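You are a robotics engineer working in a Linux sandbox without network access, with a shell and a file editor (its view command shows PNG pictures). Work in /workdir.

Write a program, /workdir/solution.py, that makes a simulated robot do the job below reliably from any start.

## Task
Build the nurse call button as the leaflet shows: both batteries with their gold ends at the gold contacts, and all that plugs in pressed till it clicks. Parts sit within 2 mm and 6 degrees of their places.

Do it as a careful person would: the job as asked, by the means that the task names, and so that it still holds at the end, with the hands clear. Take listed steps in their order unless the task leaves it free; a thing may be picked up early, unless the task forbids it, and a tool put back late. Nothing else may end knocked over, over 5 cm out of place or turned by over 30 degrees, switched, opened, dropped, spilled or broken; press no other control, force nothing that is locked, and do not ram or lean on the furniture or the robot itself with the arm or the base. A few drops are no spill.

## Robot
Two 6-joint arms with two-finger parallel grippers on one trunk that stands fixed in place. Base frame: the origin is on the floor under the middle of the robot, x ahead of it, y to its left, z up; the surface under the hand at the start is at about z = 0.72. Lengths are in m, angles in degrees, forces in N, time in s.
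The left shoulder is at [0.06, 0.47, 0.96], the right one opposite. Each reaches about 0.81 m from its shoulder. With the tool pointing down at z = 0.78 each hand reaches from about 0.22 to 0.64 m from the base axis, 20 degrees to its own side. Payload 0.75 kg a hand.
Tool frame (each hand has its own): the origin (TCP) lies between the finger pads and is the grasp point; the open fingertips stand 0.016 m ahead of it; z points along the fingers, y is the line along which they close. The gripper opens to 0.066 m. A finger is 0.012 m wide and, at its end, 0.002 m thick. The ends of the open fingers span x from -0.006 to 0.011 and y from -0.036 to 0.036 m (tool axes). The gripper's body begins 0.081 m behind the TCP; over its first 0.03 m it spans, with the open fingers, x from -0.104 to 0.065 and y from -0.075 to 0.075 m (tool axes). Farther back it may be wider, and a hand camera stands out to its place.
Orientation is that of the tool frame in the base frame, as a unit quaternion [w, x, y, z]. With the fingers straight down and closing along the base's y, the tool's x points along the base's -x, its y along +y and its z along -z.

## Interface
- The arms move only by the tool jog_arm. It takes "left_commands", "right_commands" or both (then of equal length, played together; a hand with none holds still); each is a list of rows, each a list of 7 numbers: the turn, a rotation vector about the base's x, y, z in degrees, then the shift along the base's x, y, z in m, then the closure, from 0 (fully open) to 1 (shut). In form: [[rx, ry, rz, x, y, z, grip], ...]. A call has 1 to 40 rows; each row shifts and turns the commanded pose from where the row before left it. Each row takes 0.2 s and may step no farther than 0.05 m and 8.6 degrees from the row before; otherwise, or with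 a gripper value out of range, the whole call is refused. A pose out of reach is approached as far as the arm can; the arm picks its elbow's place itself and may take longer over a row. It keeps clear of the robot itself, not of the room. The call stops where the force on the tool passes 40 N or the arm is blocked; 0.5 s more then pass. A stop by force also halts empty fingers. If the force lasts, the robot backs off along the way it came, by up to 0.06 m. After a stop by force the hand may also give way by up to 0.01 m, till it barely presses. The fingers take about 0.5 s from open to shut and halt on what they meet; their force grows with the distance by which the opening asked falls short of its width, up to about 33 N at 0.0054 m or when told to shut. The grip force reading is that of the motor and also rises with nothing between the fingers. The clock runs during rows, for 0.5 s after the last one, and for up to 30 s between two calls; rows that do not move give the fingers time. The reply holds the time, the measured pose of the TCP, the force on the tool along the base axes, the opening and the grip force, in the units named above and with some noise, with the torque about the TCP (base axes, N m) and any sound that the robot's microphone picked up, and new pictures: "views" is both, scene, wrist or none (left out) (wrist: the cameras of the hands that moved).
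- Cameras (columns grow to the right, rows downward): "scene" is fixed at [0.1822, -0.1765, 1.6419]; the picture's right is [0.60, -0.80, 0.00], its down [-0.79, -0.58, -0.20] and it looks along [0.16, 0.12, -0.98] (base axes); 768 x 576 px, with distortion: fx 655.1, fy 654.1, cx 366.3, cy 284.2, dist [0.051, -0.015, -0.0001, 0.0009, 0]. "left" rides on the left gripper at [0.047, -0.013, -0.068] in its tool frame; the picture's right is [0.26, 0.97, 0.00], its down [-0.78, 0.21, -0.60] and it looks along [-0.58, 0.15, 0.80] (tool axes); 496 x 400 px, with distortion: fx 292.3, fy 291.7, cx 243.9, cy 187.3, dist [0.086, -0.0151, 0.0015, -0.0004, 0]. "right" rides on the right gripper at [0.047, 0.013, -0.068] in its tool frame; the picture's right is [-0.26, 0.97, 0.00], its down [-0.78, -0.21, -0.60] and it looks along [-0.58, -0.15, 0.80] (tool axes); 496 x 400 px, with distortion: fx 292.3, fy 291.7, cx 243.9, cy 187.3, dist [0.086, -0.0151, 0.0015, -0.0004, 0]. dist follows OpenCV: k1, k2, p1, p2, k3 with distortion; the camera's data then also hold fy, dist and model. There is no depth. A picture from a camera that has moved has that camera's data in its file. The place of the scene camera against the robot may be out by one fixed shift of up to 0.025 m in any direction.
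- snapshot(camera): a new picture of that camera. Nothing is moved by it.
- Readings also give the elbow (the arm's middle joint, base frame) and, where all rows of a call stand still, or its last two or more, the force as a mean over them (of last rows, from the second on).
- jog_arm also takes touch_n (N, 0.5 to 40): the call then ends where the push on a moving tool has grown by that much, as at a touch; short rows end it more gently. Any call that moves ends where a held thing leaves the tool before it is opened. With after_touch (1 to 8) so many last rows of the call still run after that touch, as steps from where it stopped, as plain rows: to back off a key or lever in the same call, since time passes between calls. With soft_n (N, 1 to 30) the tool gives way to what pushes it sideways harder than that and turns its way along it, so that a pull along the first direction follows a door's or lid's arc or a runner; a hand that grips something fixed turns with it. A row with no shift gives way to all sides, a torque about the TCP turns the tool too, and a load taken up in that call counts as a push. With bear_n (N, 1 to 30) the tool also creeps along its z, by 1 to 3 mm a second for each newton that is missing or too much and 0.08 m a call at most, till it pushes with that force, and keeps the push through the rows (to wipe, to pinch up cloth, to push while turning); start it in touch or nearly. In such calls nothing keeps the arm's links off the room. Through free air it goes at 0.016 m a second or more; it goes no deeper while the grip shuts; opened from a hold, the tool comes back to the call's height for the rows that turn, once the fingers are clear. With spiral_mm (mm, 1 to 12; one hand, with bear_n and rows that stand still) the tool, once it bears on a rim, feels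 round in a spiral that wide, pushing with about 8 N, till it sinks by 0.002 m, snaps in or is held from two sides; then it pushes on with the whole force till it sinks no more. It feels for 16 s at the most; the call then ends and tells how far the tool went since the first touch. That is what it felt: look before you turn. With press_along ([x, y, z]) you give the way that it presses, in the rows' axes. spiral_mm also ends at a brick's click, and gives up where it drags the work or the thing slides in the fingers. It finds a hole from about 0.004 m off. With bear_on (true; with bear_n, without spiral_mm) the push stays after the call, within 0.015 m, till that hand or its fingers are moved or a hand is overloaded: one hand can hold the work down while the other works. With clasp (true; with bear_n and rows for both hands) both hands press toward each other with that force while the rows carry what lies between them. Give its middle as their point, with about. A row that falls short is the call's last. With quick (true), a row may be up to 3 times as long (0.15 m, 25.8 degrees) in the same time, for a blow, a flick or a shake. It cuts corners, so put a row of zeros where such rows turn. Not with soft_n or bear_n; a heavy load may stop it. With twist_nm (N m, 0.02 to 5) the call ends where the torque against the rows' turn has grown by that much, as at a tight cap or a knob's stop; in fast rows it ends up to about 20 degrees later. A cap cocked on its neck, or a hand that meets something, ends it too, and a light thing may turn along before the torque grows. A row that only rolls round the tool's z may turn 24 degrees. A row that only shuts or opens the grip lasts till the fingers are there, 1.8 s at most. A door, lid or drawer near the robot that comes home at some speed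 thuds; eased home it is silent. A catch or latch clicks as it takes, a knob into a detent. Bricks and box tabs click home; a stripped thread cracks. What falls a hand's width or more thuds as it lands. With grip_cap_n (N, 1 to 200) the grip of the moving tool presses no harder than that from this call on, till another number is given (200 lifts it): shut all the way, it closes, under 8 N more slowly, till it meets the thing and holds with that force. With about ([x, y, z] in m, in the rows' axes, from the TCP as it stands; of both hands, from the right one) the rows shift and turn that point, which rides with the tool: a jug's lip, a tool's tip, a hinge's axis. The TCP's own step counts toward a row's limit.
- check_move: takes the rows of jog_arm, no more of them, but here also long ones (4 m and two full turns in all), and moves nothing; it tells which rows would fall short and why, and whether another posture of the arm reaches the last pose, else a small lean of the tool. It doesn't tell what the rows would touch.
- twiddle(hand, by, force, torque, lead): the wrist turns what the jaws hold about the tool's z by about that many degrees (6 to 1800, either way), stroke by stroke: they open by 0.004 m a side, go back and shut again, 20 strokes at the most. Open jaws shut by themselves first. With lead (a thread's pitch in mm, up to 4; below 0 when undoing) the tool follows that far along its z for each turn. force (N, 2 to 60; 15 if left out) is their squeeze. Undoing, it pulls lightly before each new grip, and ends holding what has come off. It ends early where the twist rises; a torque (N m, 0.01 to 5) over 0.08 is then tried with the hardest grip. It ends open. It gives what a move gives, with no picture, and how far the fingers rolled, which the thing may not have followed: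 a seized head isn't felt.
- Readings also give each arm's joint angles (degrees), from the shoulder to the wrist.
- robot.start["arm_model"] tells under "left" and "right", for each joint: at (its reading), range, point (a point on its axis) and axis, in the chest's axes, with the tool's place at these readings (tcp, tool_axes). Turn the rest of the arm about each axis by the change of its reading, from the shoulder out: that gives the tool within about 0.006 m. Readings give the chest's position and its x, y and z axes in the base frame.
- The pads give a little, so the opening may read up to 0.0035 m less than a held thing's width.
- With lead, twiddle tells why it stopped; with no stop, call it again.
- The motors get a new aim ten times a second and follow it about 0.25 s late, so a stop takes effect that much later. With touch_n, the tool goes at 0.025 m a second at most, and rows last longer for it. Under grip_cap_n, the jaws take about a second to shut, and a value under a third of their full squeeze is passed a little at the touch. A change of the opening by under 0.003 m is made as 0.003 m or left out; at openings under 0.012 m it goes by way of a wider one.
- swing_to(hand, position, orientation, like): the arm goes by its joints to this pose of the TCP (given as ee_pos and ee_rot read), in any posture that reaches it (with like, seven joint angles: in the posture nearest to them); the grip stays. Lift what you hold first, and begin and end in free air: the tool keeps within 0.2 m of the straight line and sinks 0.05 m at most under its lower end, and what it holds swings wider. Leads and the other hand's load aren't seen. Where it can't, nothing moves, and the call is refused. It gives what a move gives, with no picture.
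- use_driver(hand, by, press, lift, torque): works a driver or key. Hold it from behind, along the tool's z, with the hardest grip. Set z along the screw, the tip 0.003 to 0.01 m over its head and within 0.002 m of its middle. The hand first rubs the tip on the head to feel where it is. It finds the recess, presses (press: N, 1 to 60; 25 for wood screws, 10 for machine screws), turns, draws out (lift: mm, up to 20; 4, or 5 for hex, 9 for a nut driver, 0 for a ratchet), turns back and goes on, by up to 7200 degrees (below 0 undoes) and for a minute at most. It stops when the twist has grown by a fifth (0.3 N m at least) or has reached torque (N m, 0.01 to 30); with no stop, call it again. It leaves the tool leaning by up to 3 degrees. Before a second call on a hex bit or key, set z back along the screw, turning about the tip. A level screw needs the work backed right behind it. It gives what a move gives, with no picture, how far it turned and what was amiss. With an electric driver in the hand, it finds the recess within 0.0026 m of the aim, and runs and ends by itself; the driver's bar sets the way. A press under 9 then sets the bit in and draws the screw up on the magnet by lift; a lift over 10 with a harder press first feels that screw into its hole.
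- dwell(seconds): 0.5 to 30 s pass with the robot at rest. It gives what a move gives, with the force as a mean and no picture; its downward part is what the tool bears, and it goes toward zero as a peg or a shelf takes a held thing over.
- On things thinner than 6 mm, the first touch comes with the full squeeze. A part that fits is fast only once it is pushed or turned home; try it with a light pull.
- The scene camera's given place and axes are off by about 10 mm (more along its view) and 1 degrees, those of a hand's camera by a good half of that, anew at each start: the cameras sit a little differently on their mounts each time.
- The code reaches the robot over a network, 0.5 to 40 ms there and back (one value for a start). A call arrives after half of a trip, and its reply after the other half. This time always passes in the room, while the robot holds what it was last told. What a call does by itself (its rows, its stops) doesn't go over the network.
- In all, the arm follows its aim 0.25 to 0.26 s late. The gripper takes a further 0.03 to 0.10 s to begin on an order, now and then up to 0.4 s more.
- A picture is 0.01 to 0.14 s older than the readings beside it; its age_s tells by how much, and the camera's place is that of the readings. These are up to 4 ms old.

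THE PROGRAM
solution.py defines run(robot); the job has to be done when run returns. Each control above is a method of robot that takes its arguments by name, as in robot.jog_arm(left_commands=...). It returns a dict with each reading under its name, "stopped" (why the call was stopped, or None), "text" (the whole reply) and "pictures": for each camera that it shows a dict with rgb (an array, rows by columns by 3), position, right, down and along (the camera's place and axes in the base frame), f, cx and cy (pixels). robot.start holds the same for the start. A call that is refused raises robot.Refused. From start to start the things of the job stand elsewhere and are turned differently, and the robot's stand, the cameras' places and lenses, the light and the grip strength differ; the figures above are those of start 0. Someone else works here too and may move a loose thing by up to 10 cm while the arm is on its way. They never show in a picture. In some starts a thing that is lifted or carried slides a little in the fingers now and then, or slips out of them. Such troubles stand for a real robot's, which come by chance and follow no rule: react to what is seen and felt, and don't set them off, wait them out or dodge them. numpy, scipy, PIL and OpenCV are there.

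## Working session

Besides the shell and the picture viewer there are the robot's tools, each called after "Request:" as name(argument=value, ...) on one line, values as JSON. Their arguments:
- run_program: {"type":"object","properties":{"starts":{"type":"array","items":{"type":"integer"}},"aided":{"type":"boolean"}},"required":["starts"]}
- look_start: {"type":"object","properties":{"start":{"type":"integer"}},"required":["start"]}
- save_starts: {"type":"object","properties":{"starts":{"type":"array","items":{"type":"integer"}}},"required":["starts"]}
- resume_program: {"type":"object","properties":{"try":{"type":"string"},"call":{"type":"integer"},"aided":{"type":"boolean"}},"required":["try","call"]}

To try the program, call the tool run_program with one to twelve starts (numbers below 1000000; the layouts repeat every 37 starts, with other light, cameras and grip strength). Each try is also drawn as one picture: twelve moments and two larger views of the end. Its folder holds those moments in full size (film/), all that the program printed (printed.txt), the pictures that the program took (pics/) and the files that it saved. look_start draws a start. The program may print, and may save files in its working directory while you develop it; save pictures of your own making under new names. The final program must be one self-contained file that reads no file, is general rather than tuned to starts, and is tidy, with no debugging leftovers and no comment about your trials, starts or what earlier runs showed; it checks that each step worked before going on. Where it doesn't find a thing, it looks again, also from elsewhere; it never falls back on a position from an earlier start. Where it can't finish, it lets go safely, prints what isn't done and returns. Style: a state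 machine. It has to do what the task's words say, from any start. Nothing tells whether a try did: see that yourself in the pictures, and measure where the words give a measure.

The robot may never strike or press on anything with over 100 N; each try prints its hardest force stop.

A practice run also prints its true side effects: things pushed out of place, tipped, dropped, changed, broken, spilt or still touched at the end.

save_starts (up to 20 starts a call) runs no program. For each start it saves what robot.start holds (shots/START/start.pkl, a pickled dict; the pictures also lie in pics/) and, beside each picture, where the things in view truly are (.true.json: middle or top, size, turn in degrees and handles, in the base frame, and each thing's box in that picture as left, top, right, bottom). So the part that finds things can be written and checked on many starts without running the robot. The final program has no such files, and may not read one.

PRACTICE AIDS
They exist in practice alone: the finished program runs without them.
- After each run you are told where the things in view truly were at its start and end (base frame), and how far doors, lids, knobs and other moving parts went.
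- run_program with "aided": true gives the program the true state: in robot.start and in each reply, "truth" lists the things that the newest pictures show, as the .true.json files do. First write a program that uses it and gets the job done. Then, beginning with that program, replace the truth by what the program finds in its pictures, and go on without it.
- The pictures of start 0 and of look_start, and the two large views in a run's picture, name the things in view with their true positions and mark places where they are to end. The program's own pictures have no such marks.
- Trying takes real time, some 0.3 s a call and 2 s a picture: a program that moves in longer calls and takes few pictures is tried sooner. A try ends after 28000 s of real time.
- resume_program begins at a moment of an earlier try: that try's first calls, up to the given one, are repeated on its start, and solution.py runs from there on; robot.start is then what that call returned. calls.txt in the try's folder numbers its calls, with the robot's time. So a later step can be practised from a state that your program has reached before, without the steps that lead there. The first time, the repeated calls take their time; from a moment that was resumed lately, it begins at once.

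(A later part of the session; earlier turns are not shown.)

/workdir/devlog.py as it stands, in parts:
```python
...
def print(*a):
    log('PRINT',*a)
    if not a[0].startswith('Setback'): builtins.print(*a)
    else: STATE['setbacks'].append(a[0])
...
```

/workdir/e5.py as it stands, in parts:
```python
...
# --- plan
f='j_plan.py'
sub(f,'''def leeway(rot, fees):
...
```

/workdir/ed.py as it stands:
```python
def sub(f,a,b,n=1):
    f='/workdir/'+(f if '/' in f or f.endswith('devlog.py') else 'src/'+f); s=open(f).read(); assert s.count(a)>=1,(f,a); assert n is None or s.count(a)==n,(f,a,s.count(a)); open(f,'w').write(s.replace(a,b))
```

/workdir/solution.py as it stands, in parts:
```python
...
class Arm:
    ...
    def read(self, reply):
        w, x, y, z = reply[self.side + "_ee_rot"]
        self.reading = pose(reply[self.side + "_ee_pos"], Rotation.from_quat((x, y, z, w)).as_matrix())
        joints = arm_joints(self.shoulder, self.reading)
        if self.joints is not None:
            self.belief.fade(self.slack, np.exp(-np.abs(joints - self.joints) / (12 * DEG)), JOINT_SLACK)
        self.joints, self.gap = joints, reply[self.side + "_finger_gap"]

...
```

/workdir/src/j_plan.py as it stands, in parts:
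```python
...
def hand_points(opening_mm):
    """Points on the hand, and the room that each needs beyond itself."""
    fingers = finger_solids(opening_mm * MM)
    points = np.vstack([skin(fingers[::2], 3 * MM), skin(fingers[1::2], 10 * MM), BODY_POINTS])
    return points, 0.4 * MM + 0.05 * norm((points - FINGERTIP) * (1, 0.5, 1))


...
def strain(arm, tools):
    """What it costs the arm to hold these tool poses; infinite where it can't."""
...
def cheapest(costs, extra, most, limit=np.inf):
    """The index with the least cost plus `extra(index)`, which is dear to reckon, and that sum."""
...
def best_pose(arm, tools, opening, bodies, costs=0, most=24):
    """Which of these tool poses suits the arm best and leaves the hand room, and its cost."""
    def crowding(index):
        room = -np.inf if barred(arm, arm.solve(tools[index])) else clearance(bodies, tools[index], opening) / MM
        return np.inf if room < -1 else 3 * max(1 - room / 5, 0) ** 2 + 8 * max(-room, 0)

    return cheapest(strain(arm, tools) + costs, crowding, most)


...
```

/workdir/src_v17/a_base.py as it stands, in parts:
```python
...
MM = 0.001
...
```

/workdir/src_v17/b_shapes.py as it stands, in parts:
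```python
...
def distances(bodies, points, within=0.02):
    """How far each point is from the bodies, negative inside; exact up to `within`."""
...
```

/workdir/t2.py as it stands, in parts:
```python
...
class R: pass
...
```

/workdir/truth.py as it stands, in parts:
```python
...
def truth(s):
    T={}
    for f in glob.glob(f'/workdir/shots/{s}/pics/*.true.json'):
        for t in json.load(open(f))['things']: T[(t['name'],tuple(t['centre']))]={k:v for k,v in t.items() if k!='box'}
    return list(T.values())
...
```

```bash
cd /workdir && cat > e6.py <<'EOF'
from ed import sub
f='j_plan.py'
sub(f,'''    return cheapest(strain(arm, tools) + costs, crowding, most)
''','''    costs = strain(arm, tools) + costs
    fine = np.flatnonzero(costs < np.inf)
    if len(fine):
        points = hand_points(round(opening / MM))[0]
        tips = points[(points[:, 2] > 11 * MM)][::4] @ tools[fine, :3, :3].swapaxes(1, 2) + tools[fine, None, :3, 3]
        costs[fine[distances(bodies, tips.reshape(-1, 3), MM).reshape(len(fine), -1).min(1) < -0.3 * MM]] = np.inf
    return cheapest(costs, crowding, most)
''')
EOF
python e6.py && export OMP_NUM_THREADS=1 OPENBLAS_NUM_THREADS=1 && (python t2.py 12 15 7 > v/p0.txt & python t2.py 20 26 11 > v/p1.txt; wait; sort -n v/p0.txt v/p1.txt | cut -c1-260); python - <<'EOF'
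from truth import truth
import numpy as np
for s,n in ((12,'signal lamp'),(15,'signal lamp'),(20,'signal lamp'),(26,'lamp lens'),(25,'radio module'),(33,'radio module')):
    T=truth(s); b=[t for t in T if 'back' in t['name']][0]; t=[t for t in T if t['name']==n][0]; a=np.radians(b['yaw']); R=np.array([[np.cos(a),np.sin(a),0],[-np.sin(a),np.cos(a),0],[0,0,1]])
    print(s,n,(R@(np.array(t['centre'])-(*b['centre'][:2],.729))*1000).round(),t['tilt'],t['yaw']-b['yaw'],t['centre'])
EOF
```

```text
7 lamp* l27>39~24l18>18 17 | radi* l27>39~24l36>37t8 36 | swit l27>27t4 15 | batt r9>31t30 9 | cove l27>27 12 | key r0>0l27>27 8 8s
11 buzz r27>27 6 | lamp* l0>0t90l27>39~24l18>18 24 | radi l0>0r27>27r9>10t4 12 | swit l0>0r27>27 10 | lens* r31>39~24l18>18 16 11s
12 lamp* -- | radi r18>14t4 8 8s
15 batt r18>21t10l9>22t20 12 | lens* l42>0t90r45>21~24l0>0 16 7s
20 circ l45>45 9 (5s) | lamp l0>0r0>0 7 (5s) 13s
26 radi l27>27 8 | swit l18>18t4 6 | cove l27>27l18>18 8 | lens* -- 7s
12 signal lamp [-247.   93.   -3.] 90 172.0 [0.553, 0.212, 0.726]
15 signal lamp [-250. -194.   -2.] 0 -40.0 [0.316, 0.315, 0.727]
20 signal lamp [-270. -193.   -2.] 0 -86.0 [0.267, 0.135, 0.727]
26 lamp lens [235.  99.   0.] 90 2.0 [0.609, -0.22, 0.729]
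25 radio module [ -85. -195.   -3.] 90 -44.0 [0.293, -0.06, 0.726]
33 radio module [-174. -193.   -3.] 90 38.0 [0.267, 0.039, 0.726]
```

```bash
cd /workdir && ls && wc -l src/*.py && cat build.sh && ./build.sh && python -c "import ast;ast.parse(open('solution.py').read())" && wc -l solution.py
```

```text
__pycache__
an1.py
an2.py
an3.py
build.sh
cal1.pkl
cal1.py
cal2.py
cal3.pkl
cal3.py
cal4.pkl
cal4.py
cal5.py
col.pkl
crop.py
dev.py
devlog.py
dims.py
e1.py
e2.py
e3.py
e4.py
e5.py
e6.py
ed.py
exp1.py
exp2.py
exp3.py
har.py
kin.py
lib0.py
lib1.py
mont.py
parts.pkl
pics
plot.py
probe1.py
probe2.py
probe3.py
probe4.py
probe5.py
rect.py
replay.py
runs
shots
sm.py
solution.py
src
src_v14
src_v16
src_v17
start0
t.py
t10.pkl
t10.py
t10b.pkl
t10b.py
t11.py
t12.py
t13.py
t14.py
t15.py
t16.py
t17.py
t18.sh
t19.py
t2.py
t20.py
t21.py
t22.py
t23.py
t24.py
t25.py
t26.py
t27.py
t28.py
t28_a.pkl
t28_b.pkl
t28_old.pkl
t28c.pkl
t29.py
t3.py
t30.pkl
t30.py
t31.py
t4.py
t5.py
t6.py
t7.py
t8.py
t9.py
tl.py
truth.py
v
    76 src/a_base.py
   174 src/b_shapes.py
    89 src/c_models.py
   204 src/d_view.py
    62 src/e_belief.py
   256 src/f_arm.py
    91 src/g_parts.py
   145 src/h_scene.py
   281 src/i_find.py
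   307 src/j_plan.py
   430 src/k_job.py
  2115 total
#!/bin/bash
cd /workdir; cat src/[a-y]_*.py devlog.py "$@" > solution.py; python -m py_compile solution.py && echo built
built
2202 solution.py
```

```bash
cd /workdir && cat src/a_base.py src/c_models.py src/e_belief.py src/f_arm.py
```

```text
import copy
import functools
import itertools

import cv2
import numpy as np
from scipy.spatial.transform import Rotation

MM = 0.001
DEG = np.pi / 180
UP = np.array([0.0, 0.0, 1.0])


# ---------------------------------------------------------------- poses (4 x 4 matrices)

def pose(place=(0, 0, 0), turn=None):
    T = np.eye(4)
    T[:3, 3] = place
    if turn is not None:
        T[:3, :3] = turn
    return T


def rotation(vector):
    return cv2.Rodrigues(np.asarray(vector, float))[0]


def rot_x(angle):
    return rotation((angle, 0, 0))


def rot_y(angle):
    return rotation((0, angle, 0))


def rot_z(angle):
    return rotation((0, 0, angle))


def rotvec(R):
    return Rotation.from_matrix(R[:3, :3]).as_rotvec()


def inv(T):
    return pose(-T[:3, :3].T @ T[:3, 3], T[:3, :3].T)


def apply(T, points):
    return np.asarray(points) @ T[:3, :3].T + T[:3, 3]


def nudge(T, step):
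    """T shifted by step[:3] and turned about its own origin by step[3:], in the outer frame's axes."""
    return pose(T[:3, 3] + step[:3], rotation(step[3:]) @ T[:3, :3])


def raised(T, height):
    return pose(T[:3, 3] + UP * height, T[:3, :3])


def gap(A, B):
    """The step that nudges B onto A."""
    return np.r_[A[:3, 3] - B[:3, 3], rotvec(A[:3, :3] @ B[:3, :3].T)]


def norm(v):
    return np.linalg.norm(v, axis=-1)


def unit(v):
    return v / np.maximum(np.linalg.norm(v, axis=-1, keepdims=True), 1e-12)


def tilt(T):
    """The angle between a pose's z and the vertical."""
    return np.arccos(np.clip(T[..., 2, 2], -1, 1))


# ---------------------------------------------------------------- the things of the job
# The work board's frame lies on its top under the middle of the nest: x runs toward the battery end, y toward the
# leaflet, z up. Each part's frame lies under the middle of its foot. Sizes are in mm.

PLATE, BOARD_TOP, COVER_TOP = 5.0, 2.0, 27.0
TABLE_HEIGHT, MAT_THICKNESS = 0.72, 9.0
MAT = [box("purple", 0, -50, (-MAT_THICKNESS, 0), 580, 270),
       box("table", 0, 540, (-40, -MAT_THICKNESS), 2000, 1500, MUTE), box("grey", 0, 0, (-740, -729), 5000, 5000, MUTE),
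       box("purple", 0, 0, (0, 3), 182, 70, MUTE),
       box("purple", -185, 35, (0, 8), 70, 26, MUTE),
       *[box("purple", 165, y, (0, 4), 10, 3, MUTE) for y in (-43, -27, 27, 43)]]
MAT_BERTH = [box("purple", 0, -50, (-MAT_THICKNESS, 0), 585, 275)]
LEAFLET = [Solid(BOX, "white", (0, 0, 124), (420, 3, 326), turn=rot_x(-36 * DEG))]
LEAFLET_PLACE = np.array([0, 187, 0]) * MM
# The room that the hands keep out of: the leaflet with a margin, its stand, and the wall behind.
KEEP_OUT = [Solid(BOX, "white", (0, 0, 124) + rot_x(-36 * DEG) @ (0, 88, 0), (480, 200, 350), turn=rot_x(-36 * DEG)),
            box("white", 0, 280, (-10, 800), 3000, 400)]


def back_solids():
    solids = [box("white", 0, 0, (PLATE - 0.6, PLATE - 0.3), 170, 58)]
    for y in (-12, 12):
        solids += [disc("white", x, y, (PLATE, 10), 8, MUTE) for x in (-73, 15)]
        solids.append(box("white", -29, y, (PLATE, 10), 8, 8, MUTE))
    solids += [disc("white", x, 12, (PLATE, 16), 3.6, MUTE) for x in (-73, 15)]
    solids += [box("white", x, y, (PLATE, 11), 8, 3, MUTE) for x in (-78, 78) for y in (-24, 24)]
    for y in (-12.5, 12.5):
        solids.append(box("black", 53, y, (PLATE, 9.3), 39.7, 9.7))
        solids += [box("white", x, y, (9.3, 9.4), length, width) for x, length, width in
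                   ((46.5, 6, 1.6), (59, 6, 1.6), (59, 1.6, 6))]
        solids += [box("black", x, y + side * 8.95, (PLATE, 16.3), 5.6, 2.8) for x in (38, 68) for side in (-1, 1)]
        solids.append(box("gold", 80.2, y, (PLATE, 20.1), 2.4, 10))
        solids.append(box("grey", 25.8, y, (PLATE, 20.1), 2.4, 10, MUTE))
    return solids


def board_solids():
    top = BOARD_TOP
    post, ink = (top, top + 6), (top, top + 0.01)
    return [box("green", 0, 0, (0, top), 100, 36),
            *[disc("hole", x, 12, (top, top + 0.05), 4.6) for x in (-44, 44)],
            disc("gold", -35, 0, post, 5, MUTE), disc("white", -35, 0, ink, 15, DRAWN),
            disc("gold", -11, 0, post, 7, MUTE), disc("white", -11, 0, ink, 18, DRAWN),
            box("gold", 17, 0, post, 6, 6, MUTE), box("white", 17, 0, ink, 16, 16, DRAWN),
            box("gold", 40.5, -5, post, 4, 12, MUTE), box("white", 40.5, -5, ink, 14, 24, DRAWN)]


def rod(colour, x, diameter):
    return Solid(CYLINDER, colour, ((x[0] + x[1]) / 2, 0, 0), (diameter, diameter, x[1] - x[0]), turn=rot_y(90 * DEG))


BACK, BOARD = back_solids(), board_solids()
LAMP = [disc("white", 0, 0, (0, 10), 13), dome("cream", 10.2, 4, 8.3), disc("hole", 0, 0, (-0.05, 0), 6.5)]
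BUZZER = [disc("glossy", 0, 0, (0, 12), 16), disc("grey", 0, 0, (12, 12.05), 2.8)]
SWITCH = [box("blue", 0, 0, (0, 11), 14, 14), disc("black", 0, 0, (11, 13.7), 6.3)]
RADIO = [box("grey", 0, 0, (0, 12), 12, 20, SHINY)]
BATTERY = [rod("blue", (-25, 10.1), 13.8), rod("gold", (10.1, 25), 13.8)]
COVER = [box("white", 0, 0, (0, COVER_TOP - 0.7), 170, 57.7),
         disc("hole", -12, 0, (COVER_TOP - 2.4, COVER_TOP), 24.5, HOLLOW),
         disc("hole", -64.4, 0, (COVER_TOP - 2.4, COVER_TOP), 12.1, HOLLOW)]
LENS = [disc("red", 0, 0, (0, 5.4), 12), disc("red", 0, 0, (5.4, 13.9), 18), dome("red", 13.9, 3.1, 17.9)]
KEY = [disc("orange", 0, 0, (0, 6.8), 22.6), disc("orange", 0, 0, (6.8, 15.3), 36), dome("orange", 15.3, 1.7, 35.9)]


# ---------------------------------------------------------------- the hand, in its tool frame

WIDEST = 0.066
FINGERTIP = np.array([3.5, 0, 16]) * MM
FINGER_SECTIONS = np.array([  # z; x from, to; y from, to beyond half the opening
    (16, -1.5, 8.45, -0.08, 1.57), (-14, -12.2, 14.5, 2.9, 14.8), (-56, -28, 33, 6.5, 30)])
HAND_BODY = [box("black", -4, 0, (-108, -75), 52, 150, MUTE), box("black", -78, 0, (-135, -86), 50, 50, MUTE),
             box("black", 52, 0, (-92, -64), 28, 52, MUTE), box("black", 0, 0, (-250, -115), 75, 85, MUTE)]
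HAND_BOUNDS = [box("black", 2.5, 0, (0, 16), 17, 72), box("black", -19.5, 0, (-111, -81), 169, 150)]

# The robot's own platform, in the base frame: the hands must keep ahead of it or above it.
PLATFORM_FRONT, PLATFORM_TOP = 0.178, 0.872
PLATFORM = [box("grey", -30, 0, (780, 855), 400, 1200, MUTE)]


def finger_solids(opening):
    solids = []
    for side in (-1, 1):
        for k, style in enumerate((PLAIN, MUTE)):
            corners = [(section[1 + i], side * (opening / MM / 2 + section[3 + j]), section[0])
                       for i in (0, 1) for j in (0, 1) for section in FINGER_SECTIONS[k:k + 2]]
            solids.append(wedge("black", np.array(corners), style))
    return solids


# ---------------------------------------------------------------- what is known, and how well

def moved(value, step):
    return nudge(value, step) if value.ndim == 2 else value + step


class Belief:
    """An extended Kalman filter over poses and joint errors, six numbers to a key."""

    def __init__(self):
        self.value, self.slot, self.cov = {}, {}, np.zeros((0, 0))

    def linearise(self, function, keys):
        """The pose that `function` gives now, and how it depends on the keys."""
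        base, H = function(), np.zeros((6, len(self.cov)))
        for key in keys:
            kept = self.value[key]
            for i, step in enumerate(1e-5 * np.eye(6)):
                self.value[key] = moved(kept, step)
                H[:, self.slot[key].start + i] = gap(function(), base) / 1e-5
            self.value[key] = kept
        return base, H

    def define(self, key, function, keys, noise):
        """Makes `key` what `function` gives from `keys`, with new errors of covariance `noise`."""
        if key not in self.slot:
            self.slot[key] = slice(len(self.cov), len(self.cov) + 6)
            self.cov = np.pad(self.cov, (0, 6))
        self.value[key], H = self.linearise(function, keys)
        slot, cross = self.slot[key], H @ self.cov
        self.cov[slot], self.cov[:, slot] = cross, cross.T
        self.cov[slot, slot] = cross @ H.T + noise

    def loosen(self, key, noise):
        self.cov[self.slot[key], self.slot[key]] += noise

    def fade(self, key, keep, sigma):
        """Lets an error that comes and goes forget all but the share `keep` of itself."""
        slot = self.slot[key]
        self.value[key] = self.value[key] * keep
        self.cov[slot] *= keep[:, None]
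        self.cov[:, slot] *= keep
        self.loosen(key, np.diag((1 - keep ** 2) * sigma ** 2))

    def doubt(self, H, step, prior):
        """Widens the covariance along the errors that would explain a surprising measured `step`."""
        errors = self.cov @ H.T @ prior @ step
        self.cov += np.outer(errors, errors)

    def update(self, H, information, pull, floor):
        """Takes in a measurement in information form, trusted no better than the covariance `floor`."""
        soften = np.linalg.inv(np.eye(6) + information @ floor)
        information, pull = soften @ information, soften @ pull
        cross = self.cov @ H.T
        gain = cross @ np.linalg.inv(np.eye(6) + information @ H @ cross)
        step = gain @ pull
        self.cov -= gain @ information @ cross.T
        self.cov = (self.cov + self.cov.T) / 2
        for key, slot in self.slot.items():
            self.value[key] = moved(self.value[key], step[slot])


# ---------------------------------------------------------------- the arms

UPPER_ARM, FOREARM, HAND = np.array([0.05955, 0, 0.3]), 0.3, 0.1998
DOWN = np.diag([-1.0, 1.0, -1.0])
JOINT_LOW, JOINT_HIGH = np.array([[-150, -60, 24, -125, 16, -168], [150, 67, 165, 125, 120, 168]]) * DEG
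JOINT_SPARE = np.array([5, 1.3, 3, 10, 2, 2]) * DEG
JOINT_ERROR = np.array([0.9, 0.5, 0.5, 2.3, 1.0, 3.2]) * DEG
JOINT_SLACK = np.array([0.06, 0.05, 0.05, 0.2, 0.2, 0.2]) * DEG
STIFFNESS = np.array([43, 265, 227, 10, 37, 10.0])
LEARNING = np.array([0.5, 0.4, 0.15, 0.1, 0.05, 0.1])
JOINT_SETS = np.array([(1, 1, 0, 0, 1, 0), (1, 1, 0, 1, 1, 1), (1, 1, 1, 1, 1, 1)])
LEAST_STEP = np.array([0.03, 0.05, 0.1, 0.2, 0.3, 0.3]) * DEG


class Trouble(Exception):
    """A step that did not work out; the job decides how to go on."""


class Slip(Trouble):
    """The held part has left the fingers."""


def arm_pose(shoulder, q, jacobian=False):
    turns = [rot_z(q[0])]
    for rot, angle in zip((rot_y, rot_y, rot_z, rot_y, rot_z), q[1:]):
        turns.append(turns[-1] @ rot(angle))
    elbow = shoulder + turns[1] @ UPPER_ARM
    wrist = elbow + turns[2][:, 2] * FOREARM
    T = pose(wrist + turns[5][:, 2] * HAND, turns[5])
    if not jacobian:
        return T
    axes = np.array([turn[:, k] for turn, k in zip(turns, (2, 1, 1, 2, 1, 2))])
    return np.c_[np.cross(axes, T[:3, 3] - np.array([shoulder, shoulder, elbow, wrist, wrist, wrist])), axes].T


def arm_joints(shoulder, T):
    """The elbow-up joint angles for one tool pose or a stack of them; the arm is stretched where it falls short."""
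    R = T[..., :3, :3]
    x, y, z = np.moveaxis(T[..., :3, 3] - R[..., 2] * HAND - shoulder, -1, 0)
    upper, crank = norm(UPPER_ARM), np.arctan2(UPPER_ARM[0], UPPER_ARM[2])
    bend = np.arccos(np.clip((x * x + y * y + z * z - upper ** 2 - FOREARM ** 2) / (2 * upper * FOREARM), -1, 1))
    waist = np.arctan2(y, x)
    lift = np.arctan2(np.hypot(x, y), z) - np.arctan2(FOREARM * np.sin(bend), upper + FOREARM * np.cos(bend))
    c, s, cp, sp = np.cos(waist), np.sin(waist), np.cos(lift + bend), np.sin(lift + bend)
    M = np.stack([np.stack(row, -1) for row in ((c * cp, s * cp, -sp), (-s, c, 0 * c), (c * sp, s * sp, cp))], -2) @ R
    return np.stack([waist, lift - crank, bend + crank, np.arctan2(M[..., 1, 2], M[..., 0, 2]),
                     np.arccos(np.clip(M[..., 2, 2], -1, 1)), np.arctan2(M[..., 2, 1], -M[..., 2, 0])], -1)


def sag(q):
    """How far each joint's command must lie from it to bear the arm's weight."""
    upper, fore = np.sin(q[1] + 0.196), np.sin(q[1] + q[2])
    return np.array([0, 0.4 - 0.44 * upper - 1.48 * fore, -0.5 * fore, 0, 0, 0]) * DEG


def friction(q):
    """How much farther it must lie to make the joint move."""
    return np.array([0.25, 0.31 + 0.55 * abs(np.sin(q[1] + 0.196)), 0.33, 0.14, 0.14, 0.25]) * DEG


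class Arm:
    """One arm: where its tool and camera truly are, and moves that make up for its soft, sticky joints."""

    def __init__(self, rig, side):
        self.rig, self.side, self.belief = rig, side, rig.belief
        start = rig.robot.start
        self.shoulder = start["chest position"] + start["arm_model"][side]["point"][1] @ np.array(start["chest axes"])
        self.keys = [(side, name) for name in ("stand", "errors", "slack", "mount")]
        self.stand, self.errors, self.slack, self.mount = self.keys
        self.belief.define(self.stand, lambda: pose(self.shoulder), [], spread((2.5, 2, 1.5), (0.2, 0.25, 0.1)))
        self.belief.define(self.errors, lambda: np.zeros(6), [], np.diag(JOINT_ERROR ** 2))
        self.belief.define(self.slack, lambda: np.zeros(6), [], np.diag(JOINT_SLACK ** 2))
        self.joints = None
        self.read(start)
        mount = inv(self.reading) @ View(start["pictures"][side]).read
        self.belief.define(self.mount, lambda: mount, [], spread((4.5, 4.5, 6), 0.5))
        self.command, self.anchored = self.reading, False
        self.opening, self.held = WIDEST, None
        self.drag, self.lead = np.zeros(6), np.zeros((2, 6))
        self.berth, self.calibrations = 4 * MM, 0
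        self.purple = np.array([4.36, 0.01, 0.49], np.float32)

    def read(self, reply):
        w, x, y, z = reply[self.side + "_ee_rot"]
        self.reading = pose(reply[self.side + "_ee_pos"], Rotation.from_quat((x, y, z, w)).as_matrix())
        joints = arm_joints(self.shoulder, self.reading)
        if self.joints is not None:
            self.belief.fade(self.slack, np.exp(-np.abs(joints - self.joints) / (12 * DEG)), JOINT_SLACK)
        self.joints, self.gap = joints, reply[self.side + "_finger_gap"]

    def error(self):
        return self.belief.value[self.errors] + self.belief.value[self.slack]

    def tool(self, joints=None):
        """Where the tool truly is, or would be at other joint readings."""
        return self.belief.value[self.stand] @ arm_pose(0, (self.joints if joints is None else joints) + self.error())

    def camera(self):
        return self.tool() @ self.belief.value[self.mount]

    def solve(self, T):
        """The joint readings at which the tool truly has the pose T."""
        return arm_joints(0, inv(self.belief.value[self.stand]) @ T) - self.error()

    def reach(self, T):
        """The same, kept within the joints' ranges."""
        return np.clip(self.solve(T), JOINT_LOW - JOINT_SPARE, JOINT_HIGH + JOINT_SPARE)

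    def anchor(self, T):
        """Swings to a pose in free air, which also tells exactly what the arm is commanded to do."""
        q = self.reach(T) + sag(self.reach(T))
        command = arm_pose(self.shoulder, q)
        x, y, z, w = Rotation.from_matrix(command[:3, :3]).as_quat()
        like = q / DEG * ((-1, 1, 1, -1, 1, -1) if self.side == "left" else 1)
        reply = self.rig.call("swing_to", hand=self.side, position=command[:3, 3].tolist(),
                              orientation=np.array([w, x, y, z]).tolist(), like=np.insert(like, 2, 0).tolist())
        self.command, self.anchored, self.drag = command, True, np.zeros(6)
        self.heed(reply)

    def heed(self, reply):
        """Raises what went wrong in a move; what the arm is commanded to do is then known only roughly."""
        short = "out of reach" in reply["text"]
        if not short and not reply["stopped"]:
            return
        self.command = arm_pose(self.shoulder, self.joints + sag(self.joints))
        self.anchored, self.drag = False, np.zeros(6)
        if "robot's body" in reply["text"]:
            self.berth += 2 * MM
        if "left the tool" in (reply["stopped"] or ""):
            raise Slip(f"the part slipped out of the {self.side} hand")
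        raise Trouble(f"the {self.side} arm " + ("fell short" if short else "was stopped"))

    def send(self, commands, openings=None):
        """Plays joint commands as rows, split where a step would be too long."""
        rows, q = [], arm_joints(self.shoulder, self.command)
        for k, target in enumerate(commands):
            self.opening = self.opening if openings is None else openings[k]
            closure = float(np.clip(1 - self.opening / WIDEST, 0, 1))
            for n in range(1, 99):
                poses = [self.command] + [arm_pose(self.shoulder, q + (target - q) * (i + 1) / n) for i in range(n)]
                steps = np.array([gap(b, a) for a, b in zip(poses, poses[1:])])
                if norm(steps[:, :3]).max() < 0.045 and norm(steps[:, 3:]).max() < 8.3 * DEG:
                    break
            rows += [[*(step[3:] / DEG).tolist(), *step[:3].tolist(), closure] for step in steps]
            self.command, q = poses[-1], target
        for first in range(0, len(rows), 40):
            self.heed(self.rig.call("jog_arm", views="none", **{self.side + "_commands": rows[first:first + 40]}))

    def drive(self, q, push=0):
        """The command that brings the joints to q against weight and friction, and pushes down with `push` newtons."""
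        lead = friction(q) + np.where(self.drag > 0, *self.lead)
        return q + sag(q) + lead * self.drag - arm_pose(self.shoulder, q, True)[2] * push / STIFFNESS

    def follow(self, path, rest=1):
        """Moves through a list of joint readings."""
        commands, last = [], self.joints
        for q in path:
            self.drag = np.clip(self.drag + (q - last) / (0.1 * DEG), -1, 1)
            commands.append(self.drive(q))
            last = q
        self.send(commands + commands[-1:] * rest)

    def line(self, T, step=0.012):
        """Joint readings along the straight way to the pose T."""
        here = self.tool()
        way = gap(T, here)
        n = int(max(norm(way[:3]) / step, norm(way[3:]) / (6 * DEG))) + 1
        return [self.reach(nudge(here, way * (k + 1) / n)) for k in range(n)]

    def move(self, T, step=0.012):
        self.follow(self.line(T, step))

    def rise(self, height):
        self.move(raised(self.tool(), height), 0.006)

    def correct(self, T):
        """One small step toward the pose T; returns the joint readings aimed at. The arm aims its elbow and its
        rolls coarsely, so they are left at rest where the other joints will do."""
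        here, weights = self.tool(), 1 / np.r_[np.full(3, 0.1 * MM), np.full(3, 0.9 * DEG)]
        miss = gap(T @ pose(FINGERTIP), here @ pose(FINGERTIP)) * weights
        J = arm_pose(self.shoulder, self.joints + self.error(), True)
        J[:3] += np.cross(J[3:].T, here[:3, :3] @ FINGERTIP).T
        for used in JOINT_SETS:
            A = J * weights[:, None] * used
            step = np.linalg.solve(A.T @ A + np.eye(6) / (10 * DEG) ** 2, A.T @ miss)
            if norm(A @ step - miss) < 1:
                break
        goal = np.clip(self.joints + step, JOINT_LOW - JOINT_SPARE, JOINT_HIGH + JOINT_SPARE)
        self.drag = np.where(np.abs(step) > LEAST_STEP, np.sign(step), 0)
        self.send([self.drive(goal)] * 2)
        return goal

    def settle(self, T, tolerance, tries=8):
        """Corrects until the fingertips are where the pose T puts them, learning each joint's friction in either
        direction on the way; returns the miss that is left."""
        lead = self.lead
        for attempt in range(tries + 1):
            miss = apply(T - self.tool(), FINGERTIP)
            near = norm(miss * (1, 1, 0.5)) < tolerance * (1 + attempt / 6)
            if attempt == tries or near and norm(gap(T, self.tool())[3:]) < 1.2 * DEG:
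                break
            lesson = (self.correct(T) - self.joints) * LEARNING * np.array([self.drag > 0, -1.0 * (self.drag < 0)])
            self.lead = np.clip(self.lead + np.clip(lesson, -0.2 * DEG, 0.2 * DEG), -0.4 * DEG, 0.5 * DEG)
        if norm(miss) > 2.5 * MM:
            self.lead = lead
        return miss

    def press(self, T, forces, enough):
        """Goes down to the pose T and pushes on, harder step by step and keeping the wrist from bending, until
        `enough(heights)` for the fingertips' heights over T so far; then takes the force off. Returns the heights."""
        bend, heights = np.zeros(6), []
        try:
            self.correct(T)
            for force in forces:
                heights.append(apply(self.tool() - T, FINGERTIP)[2])
                if enough(heights):
                    break
                off = self.tool()[:3, 3] - T[:3, 3]
                level = pose(T[:3, 3] + np.r_[np.clip(off[:2], -1.5 * MM, 1.5 * MM), off[2]], T[:3, :3])
                bend[3:] = np.clip(bend + 0.6 * (self.reach(level) - self.joints), -3 * DEG, 3 * DEG)[3:]
                self.drag = np.sign(self.reach(raised(level, -MM)) - self.reach(level)) * (1, 1, 1, 0, 0, 0)
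                command = self.drive(self.reach(raised(level, -MM)), force) + bend
                command = np.clip(command, JOINT_LOW - 2 * JOINT_SPARE, JOINT_HIGH + 2 * JOINT_SPARE)
                self.send([(command + arm_joints(self.shoulder, self.command)) / 2] + [command] * 3)
        except Slip:
            raise
        except Trouble:
            pass
        self.drag = np.zeros(6)
        self.send([self.drive(self.joints, 2)] * 2)
        return heights

    def grip(self, opening, pace=0.0032):
        steps = np.linspace(self.opening, opening, max(int(abs(opening - self.opening) / pace), 1) + 1)[1:]
        self.send([arm_joints(self.shoulder, self.command)] * (len(steps) + 1), [*steps, opening])


class Rig:
    """The robot: passes calls on, keeps both arms' readings and counts the clicks that it hears."""

    def __init__(self, robot):
        self.robot, self.belief, self.clicks = robot, Belief(), 0
        self.arms = [Arm(self, side) for side in ("left", "right")]

    def call(self, control, **arguments):
        try:
            reply = getattr(self.robot, control)(**arguments)
        except self.robot.Refused as refusal:
            raise Trouble(f"{control} was refused: {refusal}") from refusal
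        for arm in self.arms:
            if arm.side + "_ee_pos" in reply:
                arm.read(reply)
        self.clicks += any(word in str(reply.get("heard")) for word in ("snap", "click"))
        return reply
```

```bash
cd /workdir && cat src/g_parts.py src/h_scene.py
```

```text
# ---------------------------------------------------------------- the parts, their places and how to hold them

class Grip:
    """A way to hold a part: the tool's pose in the part's frame, its fingertips `depth` beyond `point` (mm)."""

    def __init__(self, width, point, turn, depth, cost):
        self.tool = pose(np.array(point) * MM - turn @ (FINGERTIP - UP * depth * MM), turn)
        self.width, self.cost = width * MM, cost


def grips(width, point, yaws=(0,), lean=171, depth=0.0, cost=0.0, least=0):
    """Grips that close across the part's side, leaning from `least` to `lean` degrees from its axis."""
    return [Grip(width, point, rot_z(yaw * DEG) @ rot_y(pitch * DEG) @ DOWN, max(depth, 2 * abs(np.sin(pitch * DEG))), cost)
            for yaw in yaws for pitch in range(-lean, lean + 1, 9) if abs(pitch) >= least]


def side_grips(width, height, yaws=(0,), depth=0.0):
    """Grips about the middle of an upright part's side, and higher ones for a leaning hand that is short of room."""
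    return grips(width, (0, 0, height), yaws, depth=depth) + grips(width, (0, 0, height + 2), yaws, 54, cost=3, least=18)


def end_grips(height, yaws=(0,)):
    """Grips that close on the part's top and foot."""
    return [Grip(height, (0, 0, height / 2), rot_z(yaw * DEG) @ rot_x(roll * DEG) @ DOWN, 2, 1.5)
            for yaw in yaws for roll in (-90, 90)]


def turns(count, rot=rot_z):
    return np.array([pose(turn=rot(2 * np.pi * k / count)) for k in range(count)])


def tilted_turns(angles, alike):
    """For each angle, the turns that tilt a part by it and that differ by more than the part's `alike` turns."""
    known = np.zeros((0, 9))
    for angle in angles:
        fresh = []
        for R in (spin @ rot(angle * DEG) for rot in (rot_x, rot_y) for spin in turns(24)[:, :3, :3]):
            if not len(known) or (known @ R.ravel()).max() < 1 + 2 * np.cos(8 * DEG):
                fresh.append(R)
                known = np.vstack([known, (R @ alike[..., :3, :3]).reshape(-1, 9)])
        yield angle, fresh


class Thing:
    """Something on the table. A part also has its place in a host, the turns that leave it the same, its grips,
    how far above its place it first meets the host and from where on it stands there by itself (mm), whether it
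    clicks in, whether it may topple, and by how many degrees the jaws may stand askew to its flat sides."""

    def __init__(self, name, solids, host=None, place=(0, 0, 0), alike=turns(1), holds=(), entry=(0, 0), clicks=True,
                 topples=True, rolls=()):
        self.name, self.solids, self.host, self.alike, self.grips = name, solids, host, alike, holds
        self.place, (self.entry, self.steady) = pose(np.array(place) * MM), np.array(entry) * MM
        self.clicks, self.topples, self.rolls = clicks, topples, rolls
        self.points = skin(solids, 4 * MM) if holds else skin(solids[:1], 40 * MM)
        self.centre = (self.points.min(0) + self.points.max(0)) / 2
        self.radius = norm(self.points - self.centre).max()
        self.paints = sorted({solid.paint for solid in solids[:2] if solid.style in (PLAIN, SHINY)} - {PAINT["hole"]})
        self.shiny = solids[0].style == SHINY
        self.known, self.flat, self.sure, self.holder, self.seated = False, True, False, None, False
        self.clicked, self.leads, self.ruled_out, self.unseen = False, [], [], 1.0


def job_things():
    """The work board, the leaflet, the back, and the parts in the leaflet's order."""
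    top, on_post = BOARD_TOP, (6, 1.5)
    mat = Thing("work board", MAT)
    back = Thing("back", BACK, mat)
    board_grips = [grip for x in (-24, -12, 0, 12, 24) for grip in grips(36, (x, 0, 1), (0, 180), 45, 3, (x / 25) ** 2)]
    board_grips += grips(7, (-11, 0, 5), range(0, 360, 15), lean=45, depth=1, cost=2)
    board_grips += grips(6, (17, 0, 5), range(0, 360, 90), 45, 1, 2.5)
    board_grips += grips(12, (40.5, -5, 5), (0, 180), 45, 1, 4)
    board = Thing("circuit board", BOARD, back, (-29, 0, 10), turns(1), board_grips, (6, 3), clicks=False, topples=False, rolls=(4,))
    cover_grips = [grip for x in range(-54, 55, 18) for grip in grips(58, (x, 0, 19), (0, 180), 45, 2, (x / 25) ** 2)]
    cover = Thing("cover", COVER, back, (0, 0, PLATE), turns(1), cover_grips, (16, 4.5), topples=False, rolls=(5, 9))
    battery_grips = grips(14, (0, 0, 0), (0, 180), 72, 2) + grips(50, (0, 0, 0), (90, 270), 0, 3, 2)
    battery_grips += [grip for x in (-12, 0, 12) for grip in grips(14, (x, 0, 2), (0, 180), 54, cost=3 + abs(x) / 6, least=27)]
    return [
        mat, Thing("leaflet", LEAFLET, mat), back, board,
        Thing("buzzer", BUZZER, board, (-11, 0, top), turns(24), side_grips(16, 6) + end_grips(12), on_post),
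        Thing("lamp", LAMP, board, (-35, 0, top), turns(24), side_grips(13, 5) + end_grips(14), on_post),
        Thing("radio", RADIO, board, (40.5, -5, top), turns(2),
              side_grips(20, 6) + side_grips(12, 6, (90,)) + end_grips(12, range(0, 180, 15)), on_post, rolls=(5, 9)),
        Thing("switch", SWITCH, board, (17, 0, top), turns(4),
              side_grips(14, 5.5) + end_grips(14, range(0, 90, 15)), on_post, rolls=(5, 9)),
        *[Thing("battery", BATTERY, back, (53, y, 16), turns(36, rot_x), battery_grips, (11.5, 4.5), topples=False)
          for y in (12.5, -12.5)],
        cover,
        Thing("lens", LENS, cover, (-64.3, 0, COVER_TOP - 5), turns(24), side_grips(18, 10, depth=0.5) + end_grips(17), (5, 3.3)),
        Thing("key", KEY, cover, (-12, 0, COVER_TOP - 5), turns(24), side_grips(36, 11, depth=0.5) + end_grips(17), (5, 3.3))]


# ---------------------------------------------------------------- keeping track of the scene

class Scene:
    """Where the things are. A loose thing's pose is kept in the base frame, a held one's in its hand's, and one
    that is fast in its host goes with the host."""

    def __init__(self, rig):
        self.rig, self.belief = rig, rig.belief
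        self.things = job_things()
        self.mat, self.leaflet, self.back, *self.parts = self.things
        self.leaflet.place = pose(LEAFLET_PLACE)

    def fast(self, thing):
        return thing is self.leaflet or thing.seated and thing.clicks

    def pose(self, thing):
        if self.fast(thing):
            return self.seat(thing)
        return thing.holder.tool() @ self.belief.value[thing] if thing.holder else self.belief.value[thing]

    def keys(self, thing):
        return self.keys(thing.host) if self.fast(thing) else [thing] + (thing.holder.keys[:-1] if thing.holder else [])

    def seat(self, part):
        return self.pose(part.host) @ part.place

    def centre(self, thing):
        return apply(self.pose(thing), thing.centre)

    def loose(self):
        return [part for part in self.parts if not part.seated and not part.holder]

    def bodies(self, *without):
        return [(t.solids, self.pose(t)) for t in self.things if t.known and t not in without] + [(PLATFORM, pose())]

    def obstacles(self, *without):
        return self.bodies(self.leaflet, *without) + [(KEEP_OUT, self.pose(self.leaflet)), (MAT_BERTH, self.pose(self.mat))]

    def begin(self, mat):
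        self.belief.define(self.mat, lambda: mat, [], spread((16, 16, 3), (0.1, 0.1, 1.5)))
        self.mat.known = self.leaflet.known = True
        self.put(self.back, mat, spread((0.7, 0.7, 0.1), (0.1, 0.1, 0.5)))

    def put(self, thing, T, noise, on=None):
        """Takes the thing to lie at T, as surely as `noise` says against the thing `on` which it rests."""
        on = on or self.mat
        local = inv(self.pose(on)) @ T
        self.let_go(thing)
        self.belief.define(thing, lambda: self.pose(on) @ local, self.keys(on), noise)
        thing.known = True

    def take(self, arm, part, grip):
        """The part is now between the fingers, which have centred it and more or less turned it to face them."""
        self.belief.define(part, lambda: inv(arm.tool()) @ self.pose(part), arm.keys[:-1] + [part], 0)
        tips = grip.tool @ pose(FINGERTIP)
        held = self.belief.value[part] @ tips
        step = gap(pose(FINGERTIP), held) * (0, 1, 0, 0.6, 0, 1)
        self.belief.value[part] = nudge(held, step) @ inv(tips)
        self.belief.loosen(part, spread(0, (step[3] / DEG, 0, 0)))
        part.holder, arm.held = arm, part
        self.slide(part, 1)

    def slide(self, part, amount):
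        """Allows for the held part having slid or turned between the fingers, by about `amount` millimetres."""
        H = self.belief.value[part]
        lever = np.eye(6)
        lever[:3, 3:] = np.cross(np.eye(3), H[:3, 3] - FINGERTIP).T
        self.belief.loosen(part, lever @ spread((0.8, 0.25, 1), (0.3, 0.7, 0.4)) @ lever.T * amount ** 2)

    def let_go(self, part):
        if part.holder:
            self.belief.define(part, lambda: self.pose(part), self.keys(part), 0)
            part.holder.held = part.holder = None

    def jostle(self):
        """Allows for the work having shifted under a push."""
        for thing in (self.mat, self.back, self.parts[0]):
            if thing.known and not thing.holder:
                self.belief.loosen(thing, spread((0.8, 0.8, 0.03), (0.02, 0.02, 0.25)))

    def view(self, arm, picture=None):
        view = View(picture or self.rig.call("snapshot", camera=arm.side)["pictures"][arm.side])
        view.arm, view.camera = arm, arm.camera()
        view.fingers = finger_solids(arm.gap)
        if arm.calibrations < 3 and arm.opening == WIDEST:
            arm.calibrations += self.calibrate(view)
        view.hide([(view.fingers, arm.tool())])
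        return view

    def look(self, arm, tries=3):
        """A new picture, tied to the work board, the back and the circuit board on it."""
        view = self.view(arm)
        marks = [self.mat, self.back] + [part for part in self.parts if part.seated and not part.topples and part.radius > 0.04]
        view.tied = [self.track(view, thing, tries).good for thing in marks]
        view.local = inv(self.pose(self.mat)) @ view.camera
        return view

    def survey(self, arm, tries=4):
        """The same, made ready for finding parts by their colours."""
        view = self.look(arm, tries)
        arm.purple = view.read_colours(self.bodies(), arm.purple)
        return view

    def measure(self, view, solids, others, locate, keys, tries, least=0.5, floor=0.15):
        """Fits solids to the picture, whose pose `locate` gives from the keys, and learns from it if they are there."""
        arm = view.arm
        camera = view.camera = arm.camera()
        frame, H = self.belief.linearise(lambda: camera @ inv(arm.camera()) @ locate(), {*arm.keys, *keys})
        doubt = H @ self.belief.cov @ H.T + spread(floor, 0.15)
        prior = np.linalg.inv(doubt)
        points = apply(frame @ solids[0].frame, CUBE * solids[0].half)
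        draws = np.random.default_rng(0).multivariate_normal(np.zeros(6), doubt, max(tries, 8))
        blur = np.median([norm(view.project(apply(nudge(frame, d) @ inv(frame), points)) - view.project(points))
                          for d in draws])
        reaches = [reach for reach in (24, 14, 8) if reach < 4 * blur + 1] + [5, 3, 2]
        best = Fit(frame)
        for k in range(tries):
            result = fit(view, solids, others, frame, prior, reaches, start=nudge(frame, 1.5 * draws[k] * (k > 0)))
            best = max(best, result, key=lambda option: option.merit)
            if k >= blur - 4 and (best.support > 0.8 or not best.expected):
                break
        step = gap(best.frame, frame)
        best.surprise = np.sqrt(step @ prior @ step)
        plain = best.support > 0.75 and best.found > 50
        best.good = best.support >= least and best.found >= 10 and (best.surprise < 6 or plain)
        if best.good:
            if best.surprise > 4:
                self.belief.doubt(H, step, prior)
            pull = best.information @ step + (prior @ step if best.surprise <= 4 else 0)
            self.belief.update(H, best.information, pull, spread(floor, 0.15))
            view.camera = arm.camera()
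        return best

    def track(self, view, thing, tries=6):
        solids, own, floor = (MAT + BACK[:1], self.back, 0.8) if thing is self.mat else (thing.solids, thing, 0.15)
        others = self.bodies(thing, own) + [(view.fingers, view.arm.tool())]
        return self.measure(view, solids, others, lambda: self.pose(thing), self.keys(thing), tries, floor=floor)

    def calibrate(self, view):
        """Finds how the camera sits on its hand from the outlines of the open fingers."""
        arm = view.arm
        backdrop = [([box("table", 0, 0, (300, 310), 3000, 3000)], arm.camera())]
        return self.measure(view, view.fingers, backdrop, arm.tool, [], tries=40, least=0.75).good
```

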